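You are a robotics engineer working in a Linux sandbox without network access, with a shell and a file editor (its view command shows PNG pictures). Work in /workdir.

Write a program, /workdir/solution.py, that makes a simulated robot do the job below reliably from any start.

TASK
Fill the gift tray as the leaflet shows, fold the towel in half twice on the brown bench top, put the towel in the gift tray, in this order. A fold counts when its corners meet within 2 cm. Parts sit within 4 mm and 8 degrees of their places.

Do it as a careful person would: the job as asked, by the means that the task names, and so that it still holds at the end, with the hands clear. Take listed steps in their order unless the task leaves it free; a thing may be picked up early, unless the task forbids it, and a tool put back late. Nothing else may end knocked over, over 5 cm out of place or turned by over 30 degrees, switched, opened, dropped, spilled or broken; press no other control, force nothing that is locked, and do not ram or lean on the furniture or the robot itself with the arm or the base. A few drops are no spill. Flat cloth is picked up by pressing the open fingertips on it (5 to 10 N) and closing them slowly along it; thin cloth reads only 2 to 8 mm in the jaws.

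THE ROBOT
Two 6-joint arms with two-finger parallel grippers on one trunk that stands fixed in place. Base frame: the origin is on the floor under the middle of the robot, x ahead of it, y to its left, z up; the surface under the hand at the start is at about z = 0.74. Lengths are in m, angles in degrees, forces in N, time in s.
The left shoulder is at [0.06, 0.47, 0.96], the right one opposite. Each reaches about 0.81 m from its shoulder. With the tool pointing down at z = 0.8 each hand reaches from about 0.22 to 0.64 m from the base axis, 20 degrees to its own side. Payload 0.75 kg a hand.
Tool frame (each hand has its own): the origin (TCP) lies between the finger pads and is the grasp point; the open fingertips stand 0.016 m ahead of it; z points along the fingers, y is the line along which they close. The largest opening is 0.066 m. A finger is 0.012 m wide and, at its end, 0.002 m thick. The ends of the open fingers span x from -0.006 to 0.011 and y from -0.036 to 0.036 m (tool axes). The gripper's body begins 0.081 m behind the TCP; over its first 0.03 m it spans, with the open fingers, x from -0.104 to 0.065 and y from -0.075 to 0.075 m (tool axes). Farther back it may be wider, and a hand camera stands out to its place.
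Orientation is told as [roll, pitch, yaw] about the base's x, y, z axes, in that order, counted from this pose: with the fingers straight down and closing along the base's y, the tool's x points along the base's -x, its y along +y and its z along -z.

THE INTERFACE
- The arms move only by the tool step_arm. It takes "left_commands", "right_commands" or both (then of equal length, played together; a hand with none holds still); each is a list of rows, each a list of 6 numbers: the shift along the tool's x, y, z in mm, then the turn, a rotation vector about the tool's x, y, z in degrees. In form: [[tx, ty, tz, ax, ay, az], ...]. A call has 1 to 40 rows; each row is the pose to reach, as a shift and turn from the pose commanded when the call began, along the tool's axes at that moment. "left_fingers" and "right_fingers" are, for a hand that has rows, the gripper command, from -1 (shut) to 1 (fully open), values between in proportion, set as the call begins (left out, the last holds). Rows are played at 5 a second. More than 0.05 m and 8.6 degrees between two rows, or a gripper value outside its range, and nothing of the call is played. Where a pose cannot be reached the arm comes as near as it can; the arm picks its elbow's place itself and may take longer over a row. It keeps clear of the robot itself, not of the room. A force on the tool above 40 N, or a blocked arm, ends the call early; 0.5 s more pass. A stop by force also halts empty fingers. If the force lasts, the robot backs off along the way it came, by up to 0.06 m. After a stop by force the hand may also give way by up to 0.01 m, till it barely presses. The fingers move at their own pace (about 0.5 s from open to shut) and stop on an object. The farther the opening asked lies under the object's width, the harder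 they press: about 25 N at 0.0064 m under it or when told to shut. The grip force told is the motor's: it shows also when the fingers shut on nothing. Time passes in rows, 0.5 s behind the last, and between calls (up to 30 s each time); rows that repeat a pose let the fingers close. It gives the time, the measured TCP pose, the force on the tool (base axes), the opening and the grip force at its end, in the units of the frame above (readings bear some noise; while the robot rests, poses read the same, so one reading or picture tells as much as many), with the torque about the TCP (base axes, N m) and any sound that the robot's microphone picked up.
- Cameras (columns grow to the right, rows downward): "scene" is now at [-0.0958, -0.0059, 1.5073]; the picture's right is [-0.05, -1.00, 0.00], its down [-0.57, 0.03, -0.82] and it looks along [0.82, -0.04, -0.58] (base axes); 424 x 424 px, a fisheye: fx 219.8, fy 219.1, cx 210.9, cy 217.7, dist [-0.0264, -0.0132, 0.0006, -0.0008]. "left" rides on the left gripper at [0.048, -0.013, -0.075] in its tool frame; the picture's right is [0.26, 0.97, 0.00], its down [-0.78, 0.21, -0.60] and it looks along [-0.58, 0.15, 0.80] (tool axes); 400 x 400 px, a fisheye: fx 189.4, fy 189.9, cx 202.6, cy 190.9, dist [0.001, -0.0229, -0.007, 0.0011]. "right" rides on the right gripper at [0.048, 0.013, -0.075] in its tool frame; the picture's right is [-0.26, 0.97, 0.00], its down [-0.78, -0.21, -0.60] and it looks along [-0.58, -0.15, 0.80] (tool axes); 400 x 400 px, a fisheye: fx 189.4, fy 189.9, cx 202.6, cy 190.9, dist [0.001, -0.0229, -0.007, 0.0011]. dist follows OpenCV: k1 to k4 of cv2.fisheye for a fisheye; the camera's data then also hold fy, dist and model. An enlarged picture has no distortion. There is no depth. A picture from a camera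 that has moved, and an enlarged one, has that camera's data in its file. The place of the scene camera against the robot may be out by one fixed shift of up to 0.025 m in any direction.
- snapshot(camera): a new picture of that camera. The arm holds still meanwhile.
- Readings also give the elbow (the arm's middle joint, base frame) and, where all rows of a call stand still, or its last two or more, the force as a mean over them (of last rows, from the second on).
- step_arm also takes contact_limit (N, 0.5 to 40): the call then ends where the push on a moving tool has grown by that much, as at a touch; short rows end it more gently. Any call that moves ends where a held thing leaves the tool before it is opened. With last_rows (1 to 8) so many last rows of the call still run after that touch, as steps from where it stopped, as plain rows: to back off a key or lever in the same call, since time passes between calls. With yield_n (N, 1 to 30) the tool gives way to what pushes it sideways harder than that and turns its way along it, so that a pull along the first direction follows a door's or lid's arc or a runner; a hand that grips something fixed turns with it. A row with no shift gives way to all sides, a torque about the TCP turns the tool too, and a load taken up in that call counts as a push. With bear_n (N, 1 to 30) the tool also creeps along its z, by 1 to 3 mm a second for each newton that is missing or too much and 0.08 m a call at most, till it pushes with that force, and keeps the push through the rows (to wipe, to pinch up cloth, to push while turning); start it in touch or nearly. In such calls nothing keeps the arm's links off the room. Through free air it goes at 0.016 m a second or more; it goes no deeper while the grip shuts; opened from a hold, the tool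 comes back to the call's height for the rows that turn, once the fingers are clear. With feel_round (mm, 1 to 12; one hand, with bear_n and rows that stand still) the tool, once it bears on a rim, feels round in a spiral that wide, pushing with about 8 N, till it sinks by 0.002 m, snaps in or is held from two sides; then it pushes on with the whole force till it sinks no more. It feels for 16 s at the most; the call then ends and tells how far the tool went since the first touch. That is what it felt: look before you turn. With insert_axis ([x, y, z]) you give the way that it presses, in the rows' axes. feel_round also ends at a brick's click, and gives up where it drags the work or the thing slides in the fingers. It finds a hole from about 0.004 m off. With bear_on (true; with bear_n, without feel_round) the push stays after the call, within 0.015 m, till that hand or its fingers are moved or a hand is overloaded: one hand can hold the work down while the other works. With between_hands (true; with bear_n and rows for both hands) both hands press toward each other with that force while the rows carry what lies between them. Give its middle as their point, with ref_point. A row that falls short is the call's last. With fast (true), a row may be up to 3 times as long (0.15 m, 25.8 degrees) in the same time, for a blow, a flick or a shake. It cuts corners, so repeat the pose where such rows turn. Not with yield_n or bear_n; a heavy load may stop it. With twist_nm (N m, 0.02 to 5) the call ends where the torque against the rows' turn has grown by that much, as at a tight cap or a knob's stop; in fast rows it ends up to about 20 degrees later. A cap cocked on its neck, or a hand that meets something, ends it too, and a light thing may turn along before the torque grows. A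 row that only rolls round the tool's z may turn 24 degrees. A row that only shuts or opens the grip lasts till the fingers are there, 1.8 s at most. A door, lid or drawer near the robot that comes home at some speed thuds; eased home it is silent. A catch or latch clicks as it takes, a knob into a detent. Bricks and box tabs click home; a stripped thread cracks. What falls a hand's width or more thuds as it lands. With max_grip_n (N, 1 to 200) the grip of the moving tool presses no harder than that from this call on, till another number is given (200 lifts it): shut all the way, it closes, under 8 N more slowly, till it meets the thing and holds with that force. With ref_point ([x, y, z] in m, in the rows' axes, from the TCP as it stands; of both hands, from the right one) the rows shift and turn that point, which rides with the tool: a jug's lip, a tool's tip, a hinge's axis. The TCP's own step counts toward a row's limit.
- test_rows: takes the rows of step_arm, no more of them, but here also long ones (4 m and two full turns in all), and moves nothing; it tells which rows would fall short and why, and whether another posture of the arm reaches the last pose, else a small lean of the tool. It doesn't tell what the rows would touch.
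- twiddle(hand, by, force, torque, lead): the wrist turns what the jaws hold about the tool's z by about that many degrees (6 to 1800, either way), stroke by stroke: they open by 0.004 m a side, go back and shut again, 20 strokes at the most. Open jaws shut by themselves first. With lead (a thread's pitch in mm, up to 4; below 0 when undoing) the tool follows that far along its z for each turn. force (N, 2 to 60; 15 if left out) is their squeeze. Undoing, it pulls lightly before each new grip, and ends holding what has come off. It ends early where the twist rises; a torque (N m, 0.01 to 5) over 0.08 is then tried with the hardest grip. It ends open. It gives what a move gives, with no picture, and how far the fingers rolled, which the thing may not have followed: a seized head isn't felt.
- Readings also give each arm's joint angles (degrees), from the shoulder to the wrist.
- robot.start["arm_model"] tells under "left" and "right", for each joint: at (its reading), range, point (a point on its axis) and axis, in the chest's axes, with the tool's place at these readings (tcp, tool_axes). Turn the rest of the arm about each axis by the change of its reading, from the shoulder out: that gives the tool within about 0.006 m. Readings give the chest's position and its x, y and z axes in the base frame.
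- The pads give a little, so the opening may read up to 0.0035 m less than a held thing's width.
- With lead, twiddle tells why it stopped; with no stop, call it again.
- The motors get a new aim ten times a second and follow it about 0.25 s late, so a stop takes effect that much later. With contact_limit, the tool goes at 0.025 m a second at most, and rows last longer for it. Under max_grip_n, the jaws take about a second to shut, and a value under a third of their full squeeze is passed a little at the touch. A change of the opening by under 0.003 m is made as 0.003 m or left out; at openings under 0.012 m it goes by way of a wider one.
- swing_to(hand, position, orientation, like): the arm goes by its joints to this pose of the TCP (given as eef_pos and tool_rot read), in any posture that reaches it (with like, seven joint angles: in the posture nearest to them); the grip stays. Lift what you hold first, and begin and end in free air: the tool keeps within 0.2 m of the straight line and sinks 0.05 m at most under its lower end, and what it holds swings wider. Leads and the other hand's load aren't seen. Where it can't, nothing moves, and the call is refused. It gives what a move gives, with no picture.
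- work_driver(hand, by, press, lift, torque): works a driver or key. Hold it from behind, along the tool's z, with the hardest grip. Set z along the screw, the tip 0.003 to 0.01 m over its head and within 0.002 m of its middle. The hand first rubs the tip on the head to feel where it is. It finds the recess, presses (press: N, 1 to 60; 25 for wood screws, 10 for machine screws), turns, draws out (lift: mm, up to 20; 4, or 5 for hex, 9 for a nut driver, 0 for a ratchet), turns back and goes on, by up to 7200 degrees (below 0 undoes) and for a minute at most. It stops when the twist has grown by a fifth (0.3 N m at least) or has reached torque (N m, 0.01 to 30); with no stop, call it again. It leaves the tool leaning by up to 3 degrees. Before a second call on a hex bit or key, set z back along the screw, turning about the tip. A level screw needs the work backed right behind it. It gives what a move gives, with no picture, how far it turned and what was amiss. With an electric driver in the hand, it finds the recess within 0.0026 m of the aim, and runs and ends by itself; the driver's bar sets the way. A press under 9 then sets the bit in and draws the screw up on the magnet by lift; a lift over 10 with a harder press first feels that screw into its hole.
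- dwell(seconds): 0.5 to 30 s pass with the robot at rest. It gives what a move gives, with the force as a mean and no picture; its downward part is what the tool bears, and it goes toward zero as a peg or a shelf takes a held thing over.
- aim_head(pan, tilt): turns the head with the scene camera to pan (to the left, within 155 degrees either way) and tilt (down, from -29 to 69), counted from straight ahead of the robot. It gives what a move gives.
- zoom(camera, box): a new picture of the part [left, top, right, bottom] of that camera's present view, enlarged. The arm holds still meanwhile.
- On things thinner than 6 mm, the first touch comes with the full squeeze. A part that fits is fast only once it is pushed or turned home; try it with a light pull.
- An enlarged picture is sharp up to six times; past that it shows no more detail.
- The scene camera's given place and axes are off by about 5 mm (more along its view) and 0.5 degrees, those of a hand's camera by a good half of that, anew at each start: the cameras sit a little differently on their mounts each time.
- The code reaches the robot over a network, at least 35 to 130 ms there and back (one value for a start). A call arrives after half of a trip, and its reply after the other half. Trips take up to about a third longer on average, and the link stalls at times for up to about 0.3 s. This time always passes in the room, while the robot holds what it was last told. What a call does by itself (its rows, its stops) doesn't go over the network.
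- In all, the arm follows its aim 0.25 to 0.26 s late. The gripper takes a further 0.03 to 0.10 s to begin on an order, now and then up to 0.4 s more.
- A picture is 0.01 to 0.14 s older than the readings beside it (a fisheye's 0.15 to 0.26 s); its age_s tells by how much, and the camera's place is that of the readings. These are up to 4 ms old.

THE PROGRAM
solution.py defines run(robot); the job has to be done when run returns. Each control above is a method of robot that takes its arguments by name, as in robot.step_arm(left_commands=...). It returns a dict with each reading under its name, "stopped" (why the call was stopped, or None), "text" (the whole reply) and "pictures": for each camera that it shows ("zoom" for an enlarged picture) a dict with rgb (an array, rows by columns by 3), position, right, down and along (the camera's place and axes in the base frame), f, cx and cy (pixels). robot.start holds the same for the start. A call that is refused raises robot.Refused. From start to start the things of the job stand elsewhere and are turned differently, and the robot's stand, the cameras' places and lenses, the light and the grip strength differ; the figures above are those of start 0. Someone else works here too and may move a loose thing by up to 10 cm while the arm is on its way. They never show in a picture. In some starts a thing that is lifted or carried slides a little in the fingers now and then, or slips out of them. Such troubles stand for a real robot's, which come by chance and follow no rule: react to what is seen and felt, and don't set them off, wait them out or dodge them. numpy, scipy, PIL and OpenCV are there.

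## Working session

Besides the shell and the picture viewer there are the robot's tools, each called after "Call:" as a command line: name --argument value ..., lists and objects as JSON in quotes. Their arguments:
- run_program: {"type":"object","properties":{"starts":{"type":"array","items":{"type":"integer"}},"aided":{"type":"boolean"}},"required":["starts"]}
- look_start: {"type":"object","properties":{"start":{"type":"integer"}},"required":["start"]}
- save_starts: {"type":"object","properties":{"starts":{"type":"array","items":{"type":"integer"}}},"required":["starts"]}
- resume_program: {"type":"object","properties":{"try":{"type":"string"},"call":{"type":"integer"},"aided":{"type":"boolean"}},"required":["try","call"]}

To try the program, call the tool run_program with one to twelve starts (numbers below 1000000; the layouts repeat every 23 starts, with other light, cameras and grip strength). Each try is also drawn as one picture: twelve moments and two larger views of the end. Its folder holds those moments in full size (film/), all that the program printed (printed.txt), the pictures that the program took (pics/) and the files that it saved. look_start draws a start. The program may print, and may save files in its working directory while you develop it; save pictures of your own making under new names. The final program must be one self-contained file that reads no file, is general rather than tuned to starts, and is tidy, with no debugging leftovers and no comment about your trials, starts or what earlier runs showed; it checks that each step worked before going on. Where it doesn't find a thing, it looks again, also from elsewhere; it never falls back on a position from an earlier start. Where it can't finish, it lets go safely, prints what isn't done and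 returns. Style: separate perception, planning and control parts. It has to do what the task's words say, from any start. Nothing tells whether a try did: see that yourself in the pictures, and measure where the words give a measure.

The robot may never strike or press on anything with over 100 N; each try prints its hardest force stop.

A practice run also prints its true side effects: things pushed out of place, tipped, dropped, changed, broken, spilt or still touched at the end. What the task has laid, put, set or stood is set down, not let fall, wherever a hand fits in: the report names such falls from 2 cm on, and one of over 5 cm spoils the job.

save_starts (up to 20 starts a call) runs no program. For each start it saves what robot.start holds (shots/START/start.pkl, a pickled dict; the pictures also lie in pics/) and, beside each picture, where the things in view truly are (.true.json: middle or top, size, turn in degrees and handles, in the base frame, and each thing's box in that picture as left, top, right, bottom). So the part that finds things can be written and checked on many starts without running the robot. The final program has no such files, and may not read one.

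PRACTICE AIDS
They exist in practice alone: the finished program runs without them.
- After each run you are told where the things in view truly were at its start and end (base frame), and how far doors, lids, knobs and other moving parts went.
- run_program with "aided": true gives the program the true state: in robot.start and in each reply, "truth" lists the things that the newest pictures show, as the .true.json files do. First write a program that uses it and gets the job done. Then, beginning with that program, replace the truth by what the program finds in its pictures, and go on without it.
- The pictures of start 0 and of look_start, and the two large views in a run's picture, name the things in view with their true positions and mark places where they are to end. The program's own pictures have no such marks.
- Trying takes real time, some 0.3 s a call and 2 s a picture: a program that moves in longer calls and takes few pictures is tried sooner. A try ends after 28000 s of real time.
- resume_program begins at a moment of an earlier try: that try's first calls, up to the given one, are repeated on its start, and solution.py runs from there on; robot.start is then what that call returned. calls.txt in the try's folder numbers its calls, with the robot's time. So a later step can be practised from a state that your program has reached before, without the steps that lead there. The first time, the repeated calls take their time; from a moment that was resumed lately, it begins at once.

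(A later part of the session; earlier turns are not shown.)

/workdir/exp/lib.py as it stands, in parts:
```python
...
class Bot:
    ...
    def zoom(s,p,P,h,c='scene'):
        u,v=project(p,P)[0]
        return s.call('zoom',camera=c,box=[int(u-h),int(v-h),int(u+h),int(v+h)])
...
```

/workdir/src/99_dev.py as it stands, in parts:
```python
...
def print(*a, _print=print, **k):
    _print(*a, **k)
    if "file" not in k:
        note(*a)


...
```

Call:
run_program --starts '[151,152,153,154,155,156,157,158,159,160,161,162]'

```text
start 151: the program ran to its end; ended at 852 s after 422 calls; force stops 0; side effects: none; picture: runs/102_start151/film.png
truly, at the start (base frame, m): gift tray middle [0.556, -0.271, 0.76], turned -116.0 degrees; hair mask jar middle [0.316, 0.121, 0.765], turned -97.0 degrees; shampoo bar box middle [0.485, 0.02, 0.775], turned 104.0 degrees; hair oil bottle middle [0.356, 0.015, 0.785], turned 72.0 degrees; hair tie box middle [0.312, -0.162, 0.78], turned 166.0 degrees; hair mist bottle middle [0.585, 0.054, 0.789], turned -65.0 degrees; conditioner bottle middle [0.658, 0.116, 0.799], turned -68.0 degrees; towel middle [0.538, 0.317, 0.759], its own corners [[0.465, 0.442, 0.743], [0.545, 0.336, 0.743], [0.659, 0.185, 0.743], [0.413, 0.217, 0.743]], 34% lying open; brown bench top top [0.655, 0.07, 0.74], turned -90.0 degrees; gift tray top [0.541, -0.3, 0.744], turned -116.0 degrees
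truly, at the end (base frame, m): gift tray middle [0.558, -0.27, 0.76], turned -116.0 degrees; hair mask jar middle [0.487, -0.136, 0.769], turned -123.0 degrees; shampoo bar box middle [0.538, -0.162, 0.779], turned 64.0 degrees; hair oil bottle middle [0.58, -0.182, 0.789], turned 0.0 degrees; hair tie box middle [0.623, -0.203, 0.784], turned -116.0 degrees; hair mist bottle middle [0.664, -0.224, 0.793], turned -87.0 degrees; conditioner bottle middle [0.711, -0.246, 0.803], turned 175.0 degrees; towel middle [0.571, -0.303, 0.757], its own corners [[0.697, -0.291, 0.778], [0.691, -0.289, 0.748], [0.7, -0.286, 0.747], [0.697, -0.28, 0.75]], 28% lying open; brown bench top top [0.655, 0.07, 0.74], turned -90.0 degrees; gift tray top [0.543, -0.299, 0.744], turned -116.0 degrees; sun fluid box middle [0.585, -0.77, 0.789], turned -75.0 degrees; wide lock lid middle [0.5, -0.845, 0.757], turned -99.0 degrees
The gift tray is filled, with the folded towel in it.

start 152: the program ran to its end; ended at 739 s after 347 calls; force stops 0; side effects: none; picture: runs/102_start152/film.png
truly, at the start (base frame, m): gift tray middle [0.463, -0.398, 0.76], turned 24.0 degrees; hair mask jar middle [0.307, 0.005, 0.765], turned 178.0 degrees; shampoo bar box middle [0.531, -0.09, 0.775], turned 143.0 degrees; hair oil bottle middle [0.371, -0.071, 0.785], turned 84.0 degrees; hair tie box middle [0.295, -0.141, 0.78], turned 119.0 degrees; hair mist bottle middle [0.603, -0.102, 0.789], turned -75.0 degrees; conditioner bottle middle [0.412, -0.147, 0.799], turned -168.0 degrees; towel middle [0.396, 0.221, 0.757], its own corners [[0.3, 0.32, 0.765], [0.404, 0.242, 0.743], [0.547, 0.107, 0.743], [0.299, 0.088, 0.743]], 36% lying open; brown bench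 top top [0.605, -0.03, 0.74], turned -90.0 degrees; gift tray top [0.493, -0.384, 0.744], turned 24.0 degrees
truly, at the end (base frame, m): gift tray middle [0.463, -0.397, 0.76], turned 24.0 degrees; hair mask jar middle [0.432, -0.545, 0.769], turned -173.0 degrees; shampoo bar box middle [0.409, -0.493, 0.779], turned 24.0 degrees; hair oil bottle middle [0.389, -0.449, 0.789], turned -46.0 degrees; hair tie box middle [0.37, -0.407, 0.784], turned 23.0 degrees; hair mist bottle middle [0.351, -0.366, 0.793], turned -141.0 degrees; conditioner bottle middle [0.33, -0.319, 0.803], turned -130.0 degrees; towel middle [0.508, -0.39, 0.756], its own corners [[0.61, -0.466, 0.775], [0.616, -0.459, 0.747], [0.62, -0.459, 0.751], [0.62, -0.459, 0.758]], 28% lying open; brown bench top top [0.605, -0.03, 0.74], turned -90.0 degrees; gift tray top [0.493, -0.384, 0.744], turned 24.0 degrees
The gift tray is filled, with the folded towel in it.

start 153: the program ran to its end; ended at 754 s after 361 calls; force stops 0; side effects: none; picture: runs/102_start153/film.png
truly, at the start (base frame, m): gift tray middle [0.436, -0.301, 0.76], turned -88.0 degrees; hair mask jar middle [0.316, -0.009, 0.765], turned -15.0 degrees; shampoo bar box middle [0.448, 0.063, 0.775], turned 68.0 degrees; hair oil bottle middle [0.275, 0.089, 0.785], turned 10.0 degrees; hair tie box middle [0.338, -0.131, 0.78], turned 54.0 degrees; hair mist bottle middle [0.47, -0.079, 0.789], turned -114.0 degrees; conditioner bottle middle [0.549, -0.01, 0.799], turned 73.0 degrees; towel middle [0.413, 0.318, 0.758], its own corners [[0.296, 0.406, 0.743], [0.415, 0.339, 0.743], [0.577, 0.243, 0.743], [0.338, 0.171, 0.743]], 35% lying open; brown bench top top [0.555, 0.07,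 0.74], turned -90.0 degrees; gift tray top [0.437, -0.334, 0.744], turned -88.0 degrees
truly, at the end (base frame, m): gift tray middle [0.435, -0.303, 0.76], turned -88.0 degrees; hair mask jar middle [0.309, -0.22, 0.769], turned -13.0 degrees; shampoo bar box middle [0.365, -0.218, 0.779], turned 92.0 degrees; hair oil bottle middle [0.415, -0.215, 0.789], turned -63.0 degrees; hair tie box middle [0.461, -0.214, 0.784], turned 92.0 degrees; hair mist bottle middle [0.506, -0.211, 0.793], turned -141.0 degrees; conditioner bottle middle [0.559, -0.209, 0.803], turned 30.0 degrees; towel middle [0.46, -0.324, 0.755], its own corners [[0.566, -0.252, 0.769], [0.566, -0.253, 0.747], [0.566, -0.245, 0.747], [0.565, -0.245, 0.756]], 27% lying open; brown bench top top [0.555, 0.07, 0.74], turned -90.0 degrees; gift tray top [0.437, -0.336, 0.744], turned -88.0 degrees; sun fluid box middle [0.485, -0.77, 0.789], turned -75.0 degrees; wide lock lid middle [0.4, -0.845, 0.757], turned -99.0 degrees; tall security case middle [0.505, -0.86, 0.783], turned -78.0 degrees
The gift tray is filled, with the folded towel in it.

start 154: the program ran to its end; ended at 761 s after 379 calls; force stops 0; side effects: none; picture: runs/102_start154/film.png
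truly, at the start (base frame, m): gift tray middle [0.48, -0.325, 0.76], turned -73.0 degrees; hair mask jar middle [0.41, 0.019, 0.765], turned -107.0 degrees; shampoo bar box middle [0.578, -0.01, 0.775], turned -3.0 degrees; hair oil bottle middle [0.384, -0.063, 0.785], turned 105.0 degrees; hair tie box middle [0.329, -0.043, 0.78], turned 116.0 degrees; hair mist bottle middle [0.617, -0.078, 0.789], turned -120.0 degrees; conditioner bottle middle [0.457, -0.075, 0.799], turned 110.0 degrees; towel middle [0.479, 0.275, 0.758], its own corners [[0.35, 0.345, 0.743], [0.478, 0.296, 0.743], [0.623, 0.212, 0.743], [0.414, 0.121, 0.743]], 36% lying open; brown bench top top [0.605, 0.02, 0.74], turned -90.0 degrees; gift tray top [0.49, -0.356, 0.744], turned -73.0 degrees
truly, at the end (base frame, m): gift tray middle [0.48, -0.325, 0.76], turned -73.0 degrees; hair mask jar middle [0.338, -0.277, 0.769], turned -163.0 degrees; shampoo bar box middle [0.391, -0.26, 0.779], turned 107.0 degrees; hair oil bottle middle [0.436, -0.246, 0.789], turned 106.0 degrees; hair tie box middle [0.483, -0.232, 0.784], turned 107.0 degrees; hair mist bottle middle [0.526, -0.218, 0.793], turned -150.0 degrees; conditioner bottle middle [0.575, -0.204, 0.803], turned 97.0 degrees; towel middle [0.482, -0.364, 0.756], its own corners [[0.408, -0.469, 0.767], [0.404, -0.46, 0.746], [0.405, -0.471, 0.75], [0.404, -0.472, 0.759]], 27% lying open; brown bench top top [0.605, 0.02, 0.74], turned -90.0 degrees; gift tray top [0.49, -0.357, 0.744], turned -73.0 degrees; sun fluid box middle [0.535, -0.82, 0.789], turned -75.0 degrees; wide lock lid middle [0.45, -0.895, 0.757], turned -99.0 degrees
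The gift tray is filled, with the folded towel in it.

start 155: the program ran to its end; ended at 854 s after 421 calls; force stops 0; side effects: none; picture: runs/102_start155/film.png
truly, at the start (base frame, m): gift tray middle [0.537, -0.426, 0.76], turned 8.0 degrees; hair mask jar middle [0.331, -0.157, 0.765], turned 19.0 degrees; shampoo bar box middle [0.65, -0.114, 0.775], turned -159.0 degrees; hair oil bottle middle [0.49, -0.214, 0.785], turned 179.0 degrees; hair tie box middle [0.567, -0.045, 0.78], turned 169.0 degrees; hair mist bottle middle [0.571, -0.163, 0.789], turned -83.0 degrees; conditioner bottle middle [0.399, -0.006, 0.799], turned 101.0 degrees; towel middle [0.416, 0.235, 0.758], its own corners [[0.294, 0.315, 0.743], [0.417, 0.257, 0.743], [0.559, 0.156, 0.743], [0.341, 0.086, 0.743]], 36% lying open; brown bench top top [0.605, -0.03, 0.74], turned -90.0 degrees; gift tray top [0.569, -0.421, 0.744], turned 8.0 degrees
truly, at the end (base frame, m): gift tray middle [0.536, -0.426, 0.76], turned 8.0 degrees; hair mask jar middle [0.466, -0.558, 0.769], turned -79.0 degrees; shampoo bar box middle [0.457, -0.502, 0.779], turned -172.0 degrees; hair oil bottle middle [0.452, -0.456, 0.789], turned 82.0 degrees; hair tie box middle [0.445, -0.408, 0.784], turned 8.0 degrees; hair mist bottle middle [0.438, -0.364, 0.793], turned -150.0 degrees; conditioner bottle middle [0.43, -0.313, 0.803], turned 123.0 degrees; towel middle [0.575, -0.424, 0.756], its own corners [[0.667, -0.511, 0.772], [0.656, -0.523, 0.747], [0.669, -0.517, 0.747], [0.667, -0.513, 0.754]], 27% lying open; brown bench top top [0.605, -0.03, 0.74], turned -90.0 degrees; gift tray top [0.568, -0.421, 0.744], turned 8.0 degrees; sun fluid box middle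 [0.535, -0.87, 0.789], turned -75.0 degrees
Setback: something is in the way to the hair tie box.
The gift tray is filled, with the folded towel in it.

start 156: the program ran to its end; ended at 831 s after 412 calls; force stops 0; side effects: none; picture: runs/102_start156/film.png
truly, at the start (base frame, m): gift tray middle [0.448, -0.332, 0.76], turned -85.0 degrees; hair mask jar middle [0.327, -0.105, 0.765], turned -113.0 degrees; shampoo bar box middle [0.289, 0.036, 0.775], turned 145.0 degrees; hair oil bottle middle [0.444, 0.035, 0.785], turned -71.0 degrees; hair tie box middle [0.556, -0.084, 0.78], turned -37.0 degrees; hair mist bottle middle [0.548, -0.144, 0.789], turned -118.0 degrees; conditioner bottle middle [0.441, -0.051, 0.799], turned -67.0 degrees; towel middle [0.363, 0.272, 0.758], its own corners [[0.255, 0.351, 0.766], [0.36, 0.293, 0.743], [0.505, 0.228, 0.743], [0.316, 0.116, 0.743]], 33% lying open; brown bench top top [0.605, 0.02, 0.74], turned -90.0 degrees; gift tray top [0.451, -0.365, 0.744], turned -85.0 degrees
truly, at the end (base frame, m): gift tray middle [0.448, -0.333, 0.76], turned -84.0 degrees; hair mask jar middle [0.318, -0.257, 0.769], turned -108.0 degrees; shampoo bar box middle [0.373, -0.252, 0.779], turned 96.0 degrees; hair oil bottle middle [0.421, -0.246, 0.789], turned -64.0 degrees; hair tie box middle [0.468, -0.243, 0.784], turned 94.0 degrees; hair mist bottle middle [0.513, -0.238, 0.793], turned -128.0 degrees; conditioner bottle middle [0.565, -0.233, 0.803], turned -107.0 degrees; towel middle [0.466, -0.358, 0.756], its own corners [[0.565, -0.274, 0.768], [0.567, -0.281, 0.747], [0.564, -0.269, 0.747], [0.562, -0.269, 0.761]], 27% lying open; brown bench top top [0.605, 0.02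, 0.74], turned -90.0 degrees; gift tray top [0.451, -0.366, 0.744], turned -84.0 degrees; sun fluid box middle [0.535, -0.82, 0.789], turned -75.0 degrees; wide lock lid middle [0.45, -0.895, 0.757], turned -99.0 degrees
Setback: the hair tie box meets the rim of its pocket.
The gift tray is filled, with the folded towel in it.

start 157: the program ran to its end; ended at 837 s after 409 calls; force stops 1, the hardest at 40 N; side effects: none; picture: runs/102_start157/film.png
truly, at the start (base frame, m): gift tray middle [0.466, -0.284, 0.76], turned -93.0 degrees; hair mask jar middle [0.323, -0.001, 0.765], turned 148.0 degrees; shampoo bar box middle [0.468, -0.093, 0.775], turned -84.0 degrees; hair oil bottle middle [0.63, 0.061, 0.785], turned -84.0 degrees; hair tie box middle [0.425, 0.056, 0.78], turned -134.0 degrees; hair mist bottle middle [0.565, 0.025, 0.789], turned -89.0 degrees; conditioner bottle middle [0.511, 0.001, 0.799], turned 85.0 degrees; towel middle [0.506, 0.348, 0.759], its own corners [[0.417, 0.432, 0.775], [0.508, 0.365, 0.743], [0.669, 0.255, 0.743], [0.422, 0.202, 0.743]], 35% lying open; brown bench top top [0.655, 0.07, 0.74], turned -90.0 degrees; gift tray top [0.464, -0.317, 0.744], turned -93.0 degrees
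truly, at the end (base frame, m): gift tray middle [0.466, -0.284, 0.76], turned -93.0 degrees; hair mask jar middle [0.349, -0.189, 0.769], turned 129.0 degrees; shampoo bar box middle [0.406, -0.194, 0.779], turned -93.0 degrees; hair oil bottle middle [0.453, -0.195, 0.789], turned -163.0 degrees; hair tie box middle [0.5, -0.199, 0.784], turned -94.0 degrees; hair mist bottle middle [0.546, -0.201, 0.793], turned -18.0 degrees; conditioner bottle middle [0.598, -0.203, 0.803], turned 52.0 degrees; towel middle [0.48, -0.312, 0.756], its own corners [[0.59, -0.252, 0.779], [0.593, -0.245, 0.747], [0.589, -0.239, 0.749], [0.587, -0.239, 0.756]], 27% lying open; brown bench top top [0.655, 0.07, 0.74], turned -90.0 degrees; gift tray top [0.464, -0.317, 0.744], turned -93.0 degrees; sun fluid box middle [0.585, -0.77, 0.789], turned -75.0 degrees; wide lock lid middle [0.5, -0.845, 0.757], turned -99.0 degrees
Setback: the hair mist bottle is not in the hand as it was.
Setback: the arm stopped in row 2 (right hand): the force on the tool passed its limit at 40 N (the readings are from after the stop); the commanded pose is now the measured one.
The gift tray is filled, with the folded towel in it.

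start 158: the program ran to its end; ended at 786 s after 377 calls; force stops 0; side effects: none; picture: runs/102_start158/film.png
truly, at the start (base frame, m): gift tray middle [0.485, -0.315, 0.76], turned 26.0 degrees; hair mask jar middle [0.472, 0.07, 0.765], turned 142.0 degrees; shampoo bar box middle [0.437, -0.03, 0.775], turned 24.0 degrees; hair oil bottle middle [0.506, 0.001, 0.785], turned 87.0 degrees; hair tie box middle [0.548, 0.073, 0.78], turned 179.0 degrees; hair mist bottle middle [0.575, -0.073, 0.789], turned -70.0 degrees; conditioner bottle middle [0.342, -0.053, 0.799], turned -50.0 degrees; towel middle [0.514, 0.318, 0.758], its own corners [[0.397, 0.395, 0.743], [0.52, 0.338, 0.743], [0.685, 0.253, 0.743], [0.453, 0.162, 0.743]], 37% lying open; brown bench top top [0.655, 0.07, 0.74], turned -90.0 degrees; gift tray top [0.514, -0.3, 0.744], turned 26.0 degrees
truly, at the end (base frame, m): gift tray middle [0.485, -0.314, 0.76], turned 26.0 degrees; hair mask jar middle [0.46, -0.462, 0.769], turned -178.0 degrees; shampoo bar box middle [0.435, -0.411, 0.779], turned 26.0 degrees; hair oil bottle middle [0.414, -0.368, 0.789], turned -21.0 degrees; hair tie box middle [0.393, -0.326, 0.784], turned 25.0 degrees; hair mist bottle middle [0.374, -0.284, 0.793], turned -119.0 degrees; conditioner bottle middle [0.351, -0.239, 0.803], turned -24.0 degrees; towel middle [0.532, -0.299, 0.755], its own corners [[0.632, -0.376, 0.77], [0.64, -0.369, 0.747], [0.643, -0.369, 0.752], [0.645, -0.373, 0.761]], 27% lying open; brown bench top top [0.655, 0.07, 0.74], turned -90.0 degrees; gift tray top [0.515, -0.3, 0.744], turned 26.0 degrees; wide lock lid middle [0.5, -0.845, 0.757], turned -99.0 degrees; sun fluid box middle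 [0.585, -0.77, 0.789], turned -75.0 degrees
The gift tray is filled, with the folded towel in it.

start 159: the program ran to its end; ended at 915 s after 449 calls; force stops 0; side effects: none; picture: runs/102_start159/film.png
truly, at the start (base frame, m): gift tray middle [0.441, -0.224, 0.76], turned 79.0 degrees; hair mask jar middle [0.492, 0.061, 0.765], turned -29.0 degrees; shampoo bar box middle [0.611, 0.081, 0.775], turned 19.0 degrees; hair oil bottle middle [0.348, -0.002, 0.785], turned 137.0 degrees; hair tie box middle [0.298, 0.061, 0.78], turned 58.0 degrees; hair mist bottle middle [0.596, 0.015, 0.789], turned -58.0 degrees; conditioner bottle middle [0.455, -0.026, 0.799], turned -86.0 degrees; towel middle [0.413, 0.395, 0.757], its own corners [[0.353, 0.523, 0.743], [0.425, 0.412, 0.743], [0.507, 0.255, 0.743], [0.285, 0.289, 0.743]], 36% lying open; brown bench top top [0.605, 0.12, 0.74], turned -90.0 degrees; gift tray top [0.447, -0.192, 0.744], turned 79.0 degrees
truly, at the end (base frame, m): gift tray middle [0.44, -0.224, 0.76], turned 79.0 degrees; hair mask jar middle [0.543, -0.334, 0.769], turned 23.0 degrees; shampoo bar box middle [0.487, -0.322, 0.779], turned -101.0 degrees; hair oil bottle middle [0.44, -0.314, 0.789], turned 80.0 degrees; hair tie box middle [0.394, -0.306, 0.784], turned 79.0 degrees; hair mist bottle middle [0.349, -0.296, 0.793], turned 173.0 degrees; conditioner bottle middle [0.299, -0.286, 0.803], turned -112.0 degrees; towel middle [0.463, -0.19, 0.756], its own corners [[0.58, -0.138, 0.771], [0.585, -0.151, 0.747], [0.587, -0.133, 0.747], [0.586, -0.137, 0.756]], 26% lying open; brown bench top top [0.605, 0.12, 0.74], turned -90.0 degrees; gift tray top [0.446, -0.192, 0.744],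 turned 79.0 degrees; sun fluid box middle [0.535, -0.72, 0.789], turned -75.0 degrees; wide lock lid middle [0.45, -0.795, 0.757], turned -99.0 degrees; tall security case middle [0.555, -0.81, 0.783], turned -78.0 degrees
The gift tray is filled, with the folded towel in it.

start 160: the program ran to its end; ended at 782 s after 383 calls; force stops 0; side effects: none; picture: runs/102_start160/film.png
truly, at the start (base frame, m): gift tray middle [0.471, -0.349, 0.76], turned -103.0 degrees; hair mask jar middle [0.31, -0.019, 0.765], turned -104.0 degrees; shampoo bar box middle [0.379, -0.129, 0.775], turned -69.0 degrees; hair oil bottle middle [0.526, 0.0, 0.785], turned 9.0 degrees; hair tie box middle [0.539, -0.081, 0.78], turned 126.0 degrees; hair mist bottle middle [0.478, -0.066, 0.789], turned -104.0 degrees; conditioner bottle middle [0.598, 0.023, 0.799], turned 34.0 degrees; towel middle [0.367, 0.244, 0.758], its own corners [[0.248, 0.324, 0.743], [0.369, 0.264, 0.743], [0.53, 0.169, 0.743], [0.297, 0.093, 0.743]], 36% lying open; brown bench top top [0.605, 0.02, 0.74], turned -90.0 degrees; gift tray top [0.464, -0.381, 0.744], turned -103.0 degrees; gift set leaflet middle [0.796, -0.352, 0.873], turned -92.0 degrees
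truly, at the end (base frame, m): gift tray middle [0.472, -0.35, 0.76], turned -103.0 degrees; hair mask jar middle [0.371, -0.236, 0.769], turned -121.0 degrees; shampoo bar box middle [0.426, -0.249, 0.779], turned -103.0 degrees; hair oil bottle middle [0.473, -0.26, 0.789], turned -45.0 degrees; hair tie box middle [0.52, -0.271, 0.784], turned 76.0 degrees; hair mist bottle middle [0.564, -0.28, 0.793], turned -147.0 degrees; conditioner bottle middle [0.615, -0.292, 0.803], turned -8.0 degrees; towel middle [0.487, -0.377, 0.756], its own corners [[0.608, -0.336, 0.773], [0.608, -0.335, 0.747], [0.613, -0.329, 0.747], [0.609, -0.327, 0.755]], 27% lying open; brown bench top top [0.605, 0.02, 0.74], turned -90.0 degrees; gift tray top [0.464, -0.382, 0.744], turned -103.0 degrees; sun fluid box middle [0.535, -0.82, 0.789], turned -75.0 degrees; wide lock lid middle [0.45, -0.895, 0.757], turned -99.0 degrees
The gift tray is filled, with the folded towel in it.

start 161: the program ran to its end; ended at 838 s after 413 calls; force stops 0; side effects: none; picture: runs/102_start161/film.png
truly, at the start (base frame, m): gift tray middle [0.549, -0.398, 0.76], turned 172.0 degrees; hair mask jar middle [0.303, -0.225, 0.765], turned 142.0 degrees; shampoo bar box middle [0.496, 0.063, 0.775], turned -3.0 degrees; hair oil bottle middle [0.472, -0.166, 0.785], turned 153.0 degrees; hair tie box middle [0.487, -0.058, 0.78], turned -56.0 degrees; hair mist bottle middle [0.552, -0.066, 0.789], turned -114.0 degrees; conditioner bottle middle [0.604, 0.025, 0.799], turned -84.0 degrees; towel middle [0.405, 0.246, 0.758], its own corners [[0.282, 0.316, 0.754], [0.404, 0.266, 0.743], [0.572, 0.178, 0.743], [0.341, 0.087, 0.743]], 37% lying open; brown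 bench top top [0.605, 0.02, 0.74], turned -90.0 degrees; gift tray top [0.517, -0.393, 0.744], turned 172.0 degrees
truly, at the end (base frame, m): gift tray middle [0.55, -0.398, 0.76], turned 172.0 degrees; hair mask jar middle [0.654, -0.288, 0.769], turned 167.0 degrees; shampoo bar box middle [0.645, -0.345, 0.779], turned 172.0 degrees; hair oil bottle middle [0.64, -0.391, 0.789], turned 114.0 degrees; hair tie box middle [0.634, -0.439, 0.784], turned -9.0 degrees; hair mist bottle middle [0.628, -0.483, 0.793], turned -151.0 degrees; conditioner bottle middle [0.62, -0.535, 0.803], turned -108.0 degrees; towel middle [0.528, -0.393, 0.756], its own corners [[0.586, -0.509, 0.769], [0.575, -0.506, 0.747], [0.587, -0.509, 0.747], [0.586, -0.512, 0.759]], 26% lying open; brown bench top top [0.605, 0.02, 0.74], turned -90.0 degrees; gift tray top [0.517, -0.393, 0.744], turned 172.0 degrees; sun fluid box middle [0.535, -0.82, 0.789], turned -75.0 degrees; wide lock lid middle [0.45, -0.895, 0.757], turned -99.0 degrees
The gift tray is filled, with the folded towel in it.

start 162: the program ran to its end; ended at 995 s after 482 calls; force stops 0; side effects: none; picture: runs/102_start162/film.png
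truly, at the start (base frame, m): gift tray middle [0.532, -0.267, 0.76], turned -95.0 degrees; hair mask jar middle [0.364, 0.114, 0.765], turned 147.0 degrees; shampoo bar box middle [0.431, 0.013, 0.775], turned 162.0 degrees; hair oil bottle middle [0.644, 0.155, 0.785], turned 2.0 degrees; hair tie box middle [0.48, 0.089, 0.78], turned -3.0 degrees; hair mist bottle middle [0.636, -0.016, 0.789], turned -88.0 degrees; conditioner bottle middle [0.606, 0.064, 0.799], turned 85.0 degrees; towel middle [0.485, 0.382, 0.758], its own corners [[0.395, 0.468, 0.775], [0.488, 0.401, 0.743], [0.653, 0.297, 0.743], [0.413, 0.232, 0.743]], 36% lying open; brown bench top top [0.655, 0.12, 0.74], turned -90.0 degrees; gift tray top [0.529, -0.3, 0.744], turned -95.0 degrees
truly, at the end (base frame, m): gift tray middle [0.533, -0.272, 0.76], turned -94.0 degrees; hair mask jar middle [0.418, -0.175, 0.769], turned 23.0 degrees; shampoo bar box middle [0.474, -0.18, 0.779], turned -94.0 degrees; hair oil bottle middle [0.521, -0.182, 0.789], turned -63.0 degrees; hair tie box middle [0.569, -0.186, 0.784], turned -94.0 degrees; hair mist bottle middle [0.614, -0.189, 0.793], turned 179.0 degrees; conditioner bottle middle [0.665, -0.193, 0.803], turned 66.0 degrees; towel middle [0.555, -0.304, 0.756], its own corners [[0.664, -0.233, 0.768], [0.671, -0.244, 0.747], [0.66, -0.228, 0.746], [0.665, -0.229, 0.755]], 27% lying open; brown bench top top [0.655, 0.12, 0.74], turned -90.0 degrees; gift tray top [0.53, -0.305, 0.744], turned -94.0 degrees; wide lock lid middle [0.5, -0.795, 0.757], turned -99.0 degrees; sun fluid box middle [0.585, -0.72, 0.789], turned -75.0 degrees
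The gift tray is filled, with the folded towel in it.
```

```bash
cd /workdir; ls runs/102_start151 | head -20; ls runs/102_start151/film | head -20; cat runs/102_start157/printed.txt; grep -rl "truly" runs/102_start151 | head
```

```text
calls.txt
film
film.png
pics
printed.txt
solution.py
00_0s.png
01_29s.png
02_92s.png
03_125s.png
04_184s.png
05_253s.png
06_373s.png
07_490s.png
08_590s.png
09_645s.png
10_794s.png
11_852s.png
Setback: the hair mist bottle is not in the hand as it was.
Setback: the arm stopped in row 2 (right hand): the force on the tool passed its limit at 40 N (the readings are from after the stop); the commanded pose is now the measured one.
The gift tray is filled, with the folded towel in it.
runs/102_start151/solution.py
```

View /workdir/runs/102_start151/film.png

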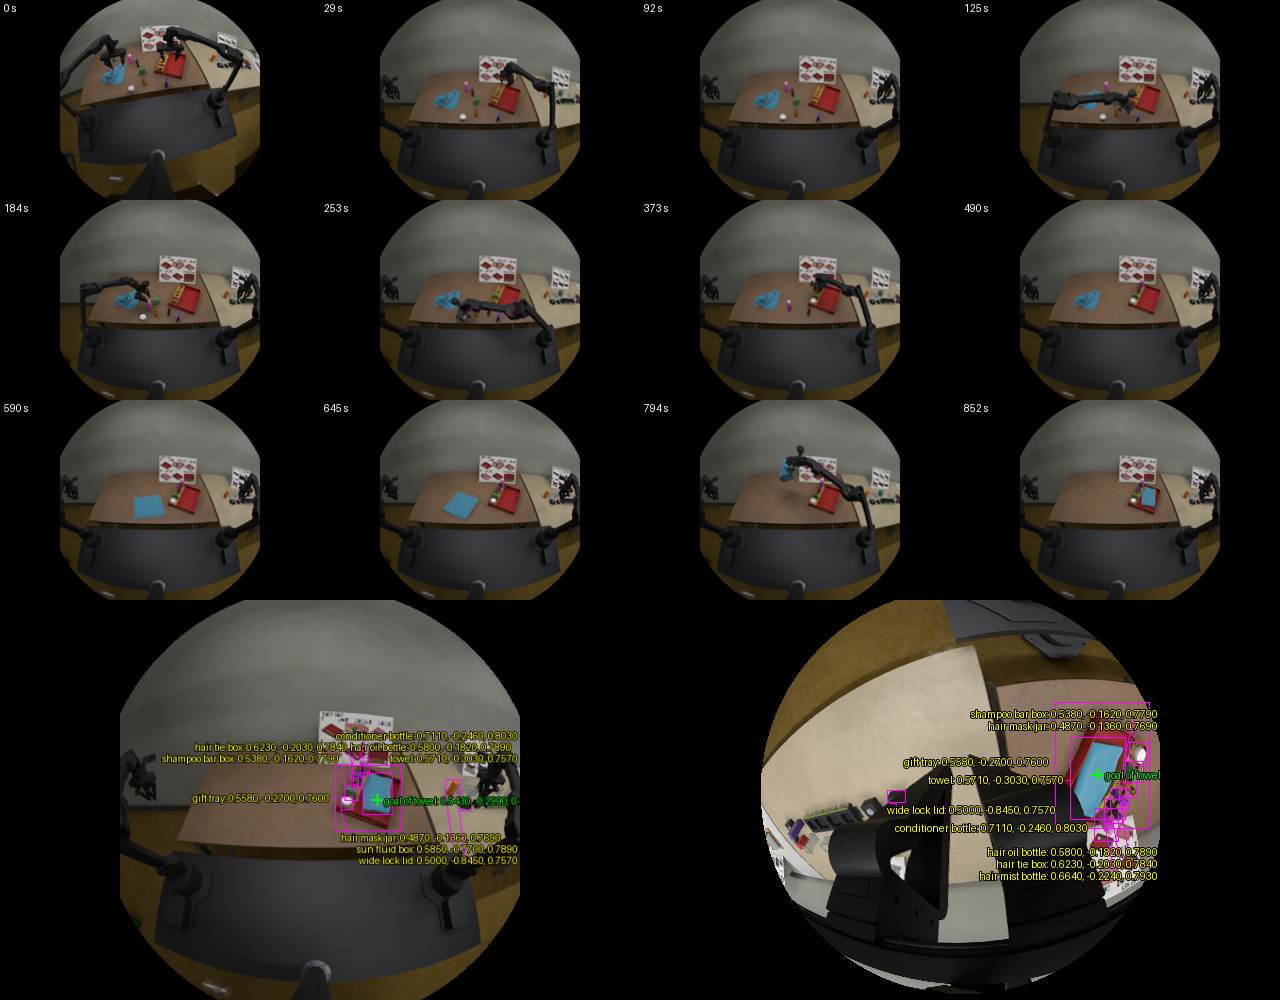

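```bash
cd /workdir && cat > tools/judge.py <<'EOF'
import sys, numpy as np, itertools
# rows: start | tray x y deg | jar | shampoo x y deg | oil | tie x y deg | mist | cond | 4 corners
PY = dict(jar=-0.1217, sham=-0.0654, oil=-0.0177, tie=0.0290, mist=0.0748, cond=0.1267)
for line in open(sys.argv[1]):
    if not line.strip(): continue
    f=[list(map(float,p.split())) for p in line.split('|')]
    s=int(f[0][0]); tx,ty,td=f[1]; c,sn=np.cos(np.radians(td)),np.sin(np.radians(td))
    R=np.array([[c,-sn],[sn,c]])
    errs=[];rots=[]
    for (n,y),p in zip(PY.items(),f[2:8]):
        q=R.T@(np.array(p[:2])-[tx,ty]); errs.append(1000*np.hypot(q[0]+0.088,q[1]-y))
        if len(p)>2: rots.append(abs((p[2]-td+90)%180-90))
    C=np.array(f[8]).reshape(4,3)
    g=max(np.linalg.norm(a[:2]-b[:2]) for a,b in itertools.combinations(C,2))*1000
    g3=max(np.linalg.norm(a-b) for a,b in itertools.combinations(C,2))*1000
    adj=[np.linalg.norm(C[i]-C[(i+1)%4])*1000 for i in range(4)]
    q=(C[:,:2]-[tx,ty])@R
    print(s,'parts mm',np.round(errs,1).max(),'rot',max(rots),'| horiz gap',round(g),'3D',round(g3),'adjacent',np.round(adj).astype(int),'z',np.round((C[:,2]-0.744)*1000).astype(int),'in tray',np.round(q.mean(0)*1000))
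EOF
cat > /tmp/b102.txt <<'EOF'
151|0.558 -0.27 -116|0.487 -0.136|0.538 -0.162 64|0.58 -0.182|0.623 -0.203 -116|0.664 -0.224|0.711 -0.246|0.697 -0.291 0.778 0.691 -0.289 0.748 0.7 -0.286 0.747 0.697 -0.28 0.75
152|0.463 -0.397 24|0.432 -0.545|0.409 -0.493 24|0.389 -0.449|0.37 -0.407 23|0.351 -0.366|0.33 -0.319|0.61 -0.466 0.775 0.616 -0.459 0.747 0.62 -0.459 0.751 0.62 -0.459 0.758
153|0.435 -0.303 -88|0.309 -0.22|0.365 -0.218 92|0.415 -0.215|0.461 -0.214 92|0.506 -0.211|0.559 -0.209|0.566 -0.252 0.769 0.566 -0.253 0.747 0.566 -0.245 0.747 0.565 -0.245 0.756
154|0.48 -0.325 -73|0.338 -0.277|0.391 -0.26 107|0.436 -0.246|0.483 -0.232 107|0.526 -0.218|0.575 -0.204|0.408 -0.469 0.767 0.404 -0.46 0.746 0.405 -0.471 0.75 0.404 -0.472 0.759
155|0.536 -0.426 8|0.466 -0.558|0.457 -0.502 -172|0.452 -0.456|0.445 -0.408 8|0.438 -0.364|0.43 -0.313|0.667 -0.511 0.772 0.656 -0.523 0.747 0.669 -0.517 0.747 0.667 -0.513 0.754
156|0.448 -0.333 -84|0.318 -0.257|0.373 -0.252 96|0.421 -0.246|0.468 -0.243 94|0.513 -0.238|0.565 -0.233|0.565 -0.274 0.768 0.567 -0.281 0.747 0.564 -0.269 0.747 0.562 -0.269 0.761
157|0.466 -0.284 -93|0.349 -0.189|0.406 -0.194 -93|0.453 -0.195|0.5 -0.199 -94|0.546 -0.201|0.598 -0.203|0.59 -0.252 0.779 0.593 -0.245 0.747 0.589 -0.239 0.749 0.587 -0.239 0.756
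158|0.485 -0.314 26|0.46 -0.462|0.435 -0.411 26|0.414 -0.368|0.393 -0.326 25|0.374 -0.284|0.351 -0.239|0.632 -0.376 0.77 0.64 -0.369 0.747 0.643 -0.369 0.752 0.645 -0.373 0.761
159|0.44 -0.224 79|0.543 -0.334|0.487 -0.322 -101|0.44 -0.314|0.394 -0.306 79|0.349 -0.296|0.299 -0.286|0.58 -0.138 0.771 0.585 -0.151 0.747 0.587 -0.133 0.747 0.586 -0.137 0.756
160|0.472 -0.35 -103|0.371 -0.236|0.426 -0.249 -103|0.473 -0.26|0.52 -0.271 76|0.564 -0.28|0.615 -0.292|0.608 -0.336 0.773 0.608 -0.335 0.747 0.613 -0.329 0.747 0.609 -0.327 0.755
161|0.55 -0.398 172|0.654 -0.288|0.645 -0.345 172|0.64 -0.391|0.634 -0.439 -9|0.628 -0.483|0.62 -0.535|0.586 -0.509 0.769 0.575 -0.506 0.747 0.587 -0.509 0.747 0.586 -0.512 0.759
162|0.533 -0.272 -94|0.418 -0.175|0.474 -0.18 -94|0.521 -0.182|0.569 -0.186 -94|0.614 -0.189|0.665 -0.193|0.664 -0.233 0.768 0.671 -0.244 0.747 0.66 -0.228 0.746 0.665 -0.229 0.755
EOF
python3 tools/judge.py /tmp/b102.txt
python3 - <<'EOF'
import glob, cv2, numpy as np
ims=[]
for s in range(151,163):
    z=sorted(glob.glob(f'/workdir/runs/102_start{s}/pics/*zoom.png'))
    im=cv2.imread(z[-1]); im=cv2.resize(im,(400,400)); cv2.putText(im,str(s),(5,25),0,0.8,(255,255,255),2); ims.append(im)
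cv2.imwrite('/tmp/last102.png',np.vstack([np.hstack(ims[i:i+4]) for i in (0,4,8)]))
EOF
```

```text
151 parts mm 1.6 rot 0.0 | horiz gap 11 3D 32 adjacent [31 10  7 30] z [34  4  3  6] in tray [-46. 131.]
152 parts mm 2.2 rot 1.0 | horiz gap 12 3D 29 adjacent [29  6  7 21] z [31  3  7 14] in tray [ 114. -121.]
153 parts mm 1.7 rot 0.0 | horiz gap 8 3D 23 adjacent [22  8  9 15] z [25  3  3 12] in tray [-50. 133.]
154 parts mm 1.3 rot 0.0 | horiz gap 12 3D 23 adjacent [23 12  9  9] z [23  2  6 15] in tray [ 115. -113.]
155 parts mm 1.5 rot 0.0 | horiz gap 16 3D 30 adjacent [30 14  8 18] z [28  3  3 10] in tray [ 115. -107.]
156 parts mm 1.3 rot 2.0 | horiz gap 13 3D 22 adjacent [22 12 14  9] z [24  3  3 17] in tray [-47. 122.]
157 parts mm 1.5 rot 1.0 | horiz gap 13 3D 33 adjacent [33  7  7 27] z [35  3  5 12] in tray [-47. 121.]
158 parts mm 1.6 rot 1.0 | horiz gap 13 3D 25 adjacent [25  6 10 16] z [26  3  8 17] in tray [ 114. -120.]
159 parts mm 1.4 rot 0.0 | horiz gap 18 3D 28 adjacent [28 18 10 16] z [27  3  3 12] in tray [ 110. -126.]
160 parts mm 2.4 rot 1.0 | horiz gap 9 3D 27 adjacent [26  8  9 20] z [29  3  3 11] in tray [-49. 130.]
161 parts mm 1.8 rot 1.0 | horiz gap 13 3D 25 adjacent [25 12 12 10] z [25  3  3 15] in tray [-49. 105.]
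162 parts mm 1.1 rot 0.0 | horiz gap 19 3D 25 adjacent [25 19 10 14] z [24  3  2 11] in tray [-48. 129.]
```

View /tmp/last102.png

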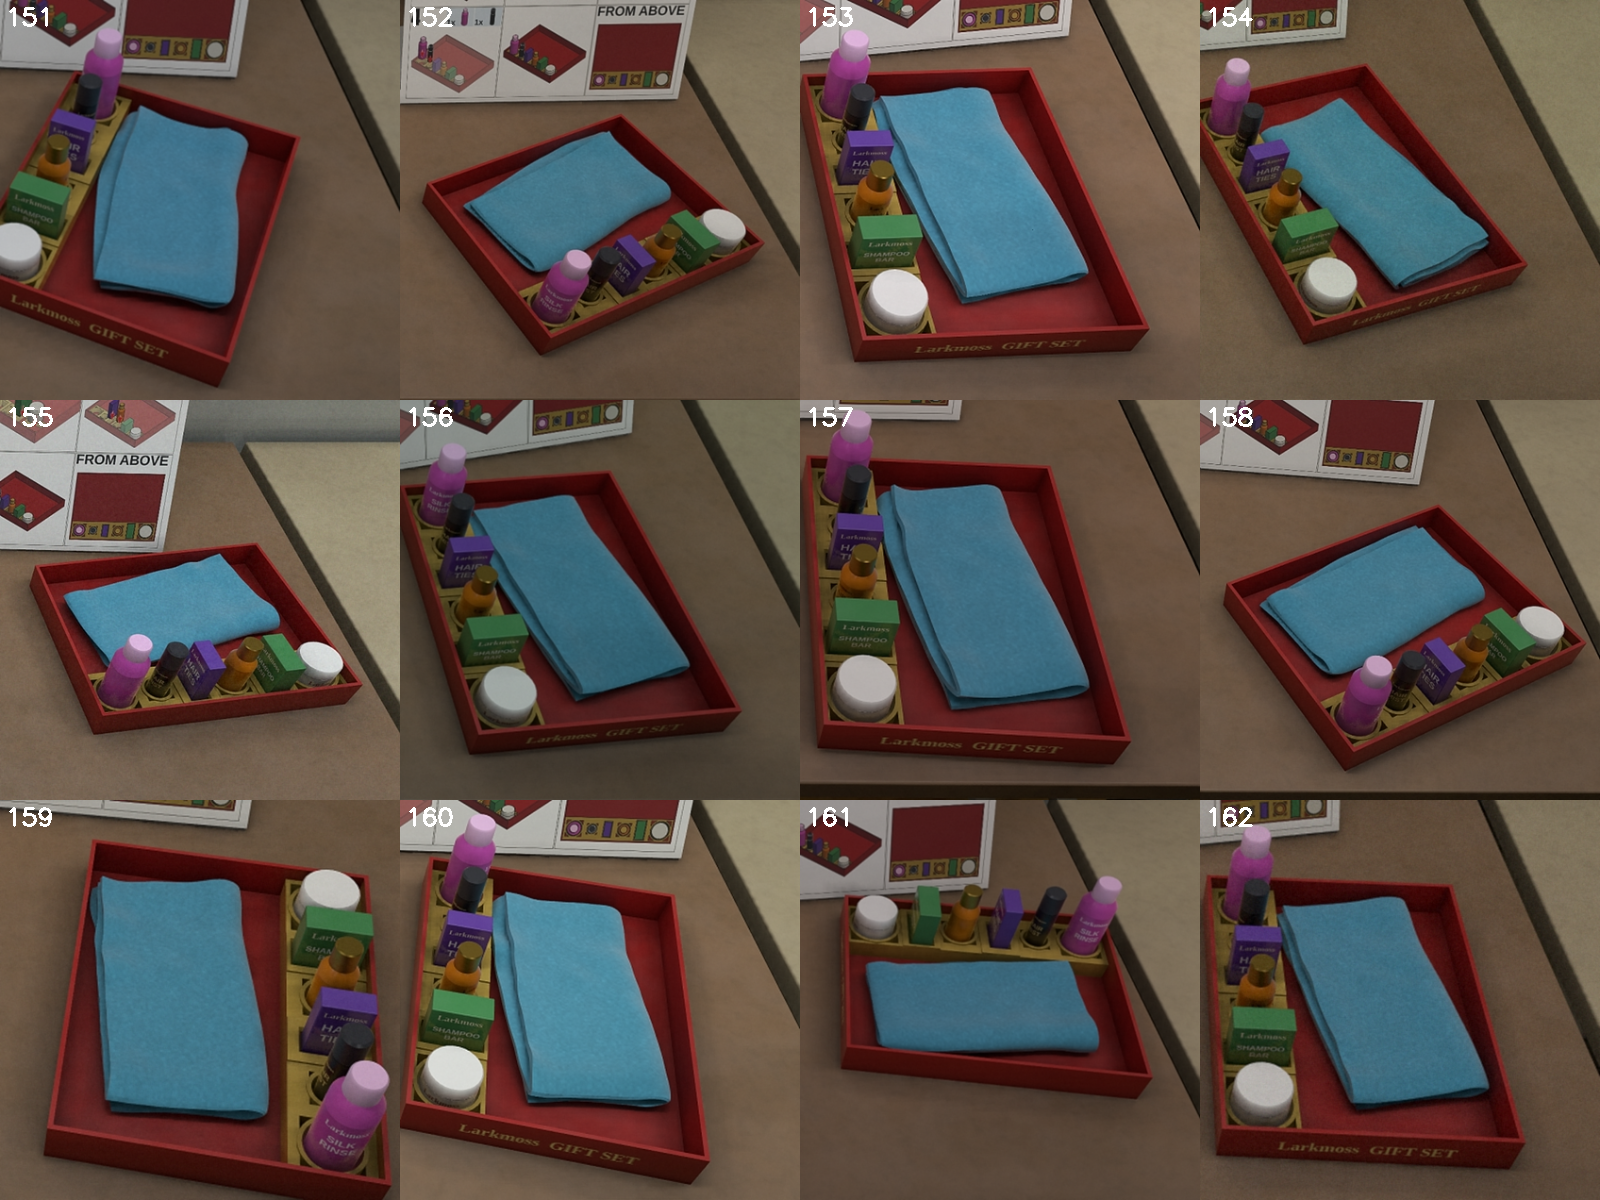

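```bash
cd /workdir && cat /tmp/t8.py; python3 /tmp/t8.py 101; grep -n "STAT\|  fold " runs/101_start140/notes.txt | cut -c1-260 | tail -30
```

```text
import re,glob,sys,numpy as np
rows=[]
for d in sorted(sum((glob.glob('/workdir/runs/%s_*'%k) for k in sys.argv[1:]),[])):
    L=open(d+'/notes.txt').read(); S={}
    for m in re.finditer(r'STAT (\w+) (\S+) c2 \[(.*?)\] c1 \[(.*?)\] c3 \[(.*?)\] c4 \[(.*?)\] tips (.*?) \[(0\.\d+), (0\.\d+)\]',L):
        S[m[1]]=dict(c2=np.array(eval(m[3])),c1=np.array(eval(m[4])),c3=np.array(eval(m[5])),c4=np.array(eval(m[6])),op=float(m[9])*1000,yaw=int(m[2]),tips=eval(m[7]))
    if 'packet' not in S: continue
    l=S['land2']; t=np.array(l['tips'][-1]); q=S['square']
    f=lambda k:'%3d %3d,%3d %3d'%(*S[k]['c1'][:2],*S[k]['c4'][:2])
    def g(k):
        if k not in S: return -1
        P=np.array([[0,0],*[S[k][c][:2] for c in('c1','c3','c4')]]); return np.linalg.norm(P[:,None]-P,axis=2).max()
    rows.append((S['nipped']['op'],'%s sq c3 %2d %3d c4 %3d %3d | op %.1f tip %2d %2d | l2 %s | fr %s | pk %s c3 %2d %3d | g %2.0f %2.0f %2.0f %2.0f'%(d.split('/')[-1].replace('_start','/'),*q['c3'][:2],*(q['c4']-q['c1'])[:2],S['nipped']['op'],t[0],t[1],f('land2'),f('free'),f('packet'),*S['packet']['c3'][:2],g('free'),g('packet'),g('in'),g('end'))))
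for _,s in sorted(rows): print(s)
101/141 sq c3 -2  -7 c4  -2 -13 | op 4.3 tip 17 23 | l2  23  16,  7  11 | fr   5   2,-11  -9 | pk -10   7,-10  -9 c3 -1  -7 | g 19 17 19 14
101/149 sq c3  0  -7 c4  -4  -9 | op 4.4 tip 13 25 | l2  16  26, 11  28 | fr   0   1, -1 -27 | pk  -6  -1, -3 -27 c3  0  -8 | g 28 27 27 12
101/144 sq c3  1  -9 c4   3 -18 | op 4.9 tip 16 19 | l2  19  17,  9  23 | fr   8   2,  3  -5 | pk   1   2,  3  -7 c3  2 -10 | g 13 12 21  9
101/143 sq c3  3  -9 c4  -4 -16 | op 6.0 tip 21 17 | l2  18  12,  9  22 | fr  14   1,  3  -7 | pk   5   2,  2  -8 c3  3 -11 | g 15 13 21  9
101/139 sq c3  0  -8 c4   5 -16 | op 6.1 tip 21 15 | l2  27  12, 13  11 | fr  14  -4,  7 -12 | pk   8  -4,  7 -11 c3  2 -10 | g 15 13 27 19
101/140 sq c3  2  -9 c4   2 -16 | op 6.5 tip 16 16 | l2  22  16, -4  15 | fr  13   1, -2  -9 | pk   3  -1, -1  -9 c3  1 -10 | g 18 10 24 13
101/146 sq c3 -3  -4 c4   0 -14 | op 6.5 tip 12 18 | l2  20  14,  3  15 | fr   3  -2, -2 -17 | pk  -4   1, -2 -16 c3 -4  -5 | g 17 17 18 12
101/147 sq c3  0  -6 c4  -1 -10 | op 6.8 tip 17 19 | l2  19  17, 10  19 | fr   6   7, -2  -6 | pk  -4   9, -1  -6 c3  1  -8 | g 16 18 19 12
101/142 sq c3  0  -4 c4  -3  -9 | op 6.9 tip 16 14 | l2  21  19, 12  16 | fr  12   3,  1 -14 | pk   5   1,  3 -15 c3 -2  -6 | g 20 16 22 13
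101/138 sq c3 -1  -8 c4  -3 -13 | op 7.0 tip 21 19 | l2  17   8, -3  16 | fr   7  -5,  0 -14 | pk   3  -4,  1 -15 c3  0 -11 | g 14 15 23 10
101/148 sq c3  2 -10 c4  -5 -15 | op 7.1 tip 16 15 | l2  22  14, 10  15 | fr  13   5, -1 -10 | pk   1   7, -1  -9 c3  0 -10 | g 21 17 26 11
101/145 sq c3  1  -6 c4   1  -9 | op 7.7 tip 18 14 | l2  23  12, 12  11 | fr   7  -2,  0 -20 | pk  -1  -3,  3 -20 c3 -2  -8 | g 20 20 204 209
258:[282 520s] STAT land1 13 c2 [338, -85, 3] c1 [9, 258, 3] c3 [21, 2, 21] c4 [29, 230, 37] tips [[30, 232, 19], [21, 3, 20]] [0.0022, 0.0025] gaps [35, 21, 258, 228, 256, 232]
262:[289 533s] STAT square 12 c2 [337, -84, 3] c1 [6, 256, 3] c3 [3, -9, 16] c4 [8, 240, 21] tips [] [0.0331, 0.0335] gaps [16, 9, 256, 249, 265, 240]
274:[304 583s] STAT square 64 c2 [503, -40, 3] c1 [4, 255, 3] c3 [2, -9, 16] c4 [6, 239, 21] tips [] [0.0122, 0.0126] gaps [16, 9, 255, 248, 264, 239]
290:[328 641s] STAT nipped 64 c2 [496, -26, 3] c1 [24, 221, 11] c3 [3, -9, 15] c4 [11, 216, 40] tips [[220, 235, 14], [24, 215, 13]] [0.0043, 0.0065] gaps [13, 9, 222, 225, 230, 217]
296:[334 650s] STAT raised 69 c2 [515, -31, 3] c1 [12, 127, 96] c3 [2, -9, 15] c4 [-9, 117, 117] tips [[197, 121, 94], [5, 123, 96]] [0.0043, 0.0061] gaps [23, 9, 127, 126, 136, 117]
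298:[336 656s] STAT land2 69 c2 [518, -33, 3] c1 [22, 16, 27] c3 [2, -9, 15] c4 [-4, 15, 46] tips [[209, 40, 26], [16, 16, 25]] [0.004, 0.004] gaps [25, 9, 27, 24, 31, 15]
300:[340 664s] STAT free 69 c2 [520, -32, 3] c1 [13, 1, 23] c3 [3, -10, 9] c4 [-2, -9, 15] tips [[210, 42, 23], [3, 2, 110]] [0.004, 0.0331] gaps [17, 10, 13, 4, 14, 9]
306:[350 689s] STAT packet 72 c2 [517, -35, 3] c1 [3, -1, 21] c3 [1, -10, 9] c4 [-1, -9, 15] tips [] [0.0331, 0.0122] gaps [9, 10, 4, 3, 9, 9]
317:[367 722s] STAT scooped 72 c2 [502, 13, 16] c1 [-8, -14, 40] c3 [4, -6, 19] c4 [-2, -17, 35] tips [[9, -5, 14]] [0.0331, 0.0108] gaps [7, 7, 16, 13, 15, 17]
319:[369 726s] STAT lifted 72 c2 [504, 43, 138] c1 [-8, -18, 159] c3 [4, -7, 140] c4 [-1, -19, 154] tips [[8, -5, 137]] [0.0331, 0.0104] gaps [7, 8, 20, 13, 17, 19]
322:[374 745s] STAT carried -180 c2 [225, -305, 270] c1 [19, -11, 288] c3 [5, -8, 269] c4 [18, -15, 283] tips [] [0.0331, 0.009] gaps [4, 9, 22, 15, 14, 23]
324:[377 755s] STAT land3 -180 c2 [524, -227, 27] c1 [11, -17, 48] c3 [6, -7, 27] c4 [13, -19, 42] tips [[4, 3, 20]] [0.0331, 0.009] gaps [3, 9, 20, 14, 11, 23]
326:[381 762s] STAT in -180 c2 [557, -203, 7] c1 [-10, -3, 23] c3 [-9, -22, 9] c4 [-7, -19, 16] tips [[34, 21, 100]] [0.0331, 0.0331] gaps [16, 24, 10, 4, 19, 20]
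329:[384 766s]   fold  0.0339 true [[1, 28, 23], [11, 31, 7], [2, 9, 9], [4, 12, 16]]
334:[390 782s]   fold  0.0023 true [[-1, -1, 37], [5, 5, 12], [-4, -4, 9], [-2, -5, 16]]
337:[395 792s] STAT end -180 c2 [563, -177, 12] c1 [-6, -6, 37] c3 [-9, -9, 9] c4 [-7, -10, 16] tips [] [0.0331, 0.0119] gaps [4, 13, 8, 2, 4, 12]
```

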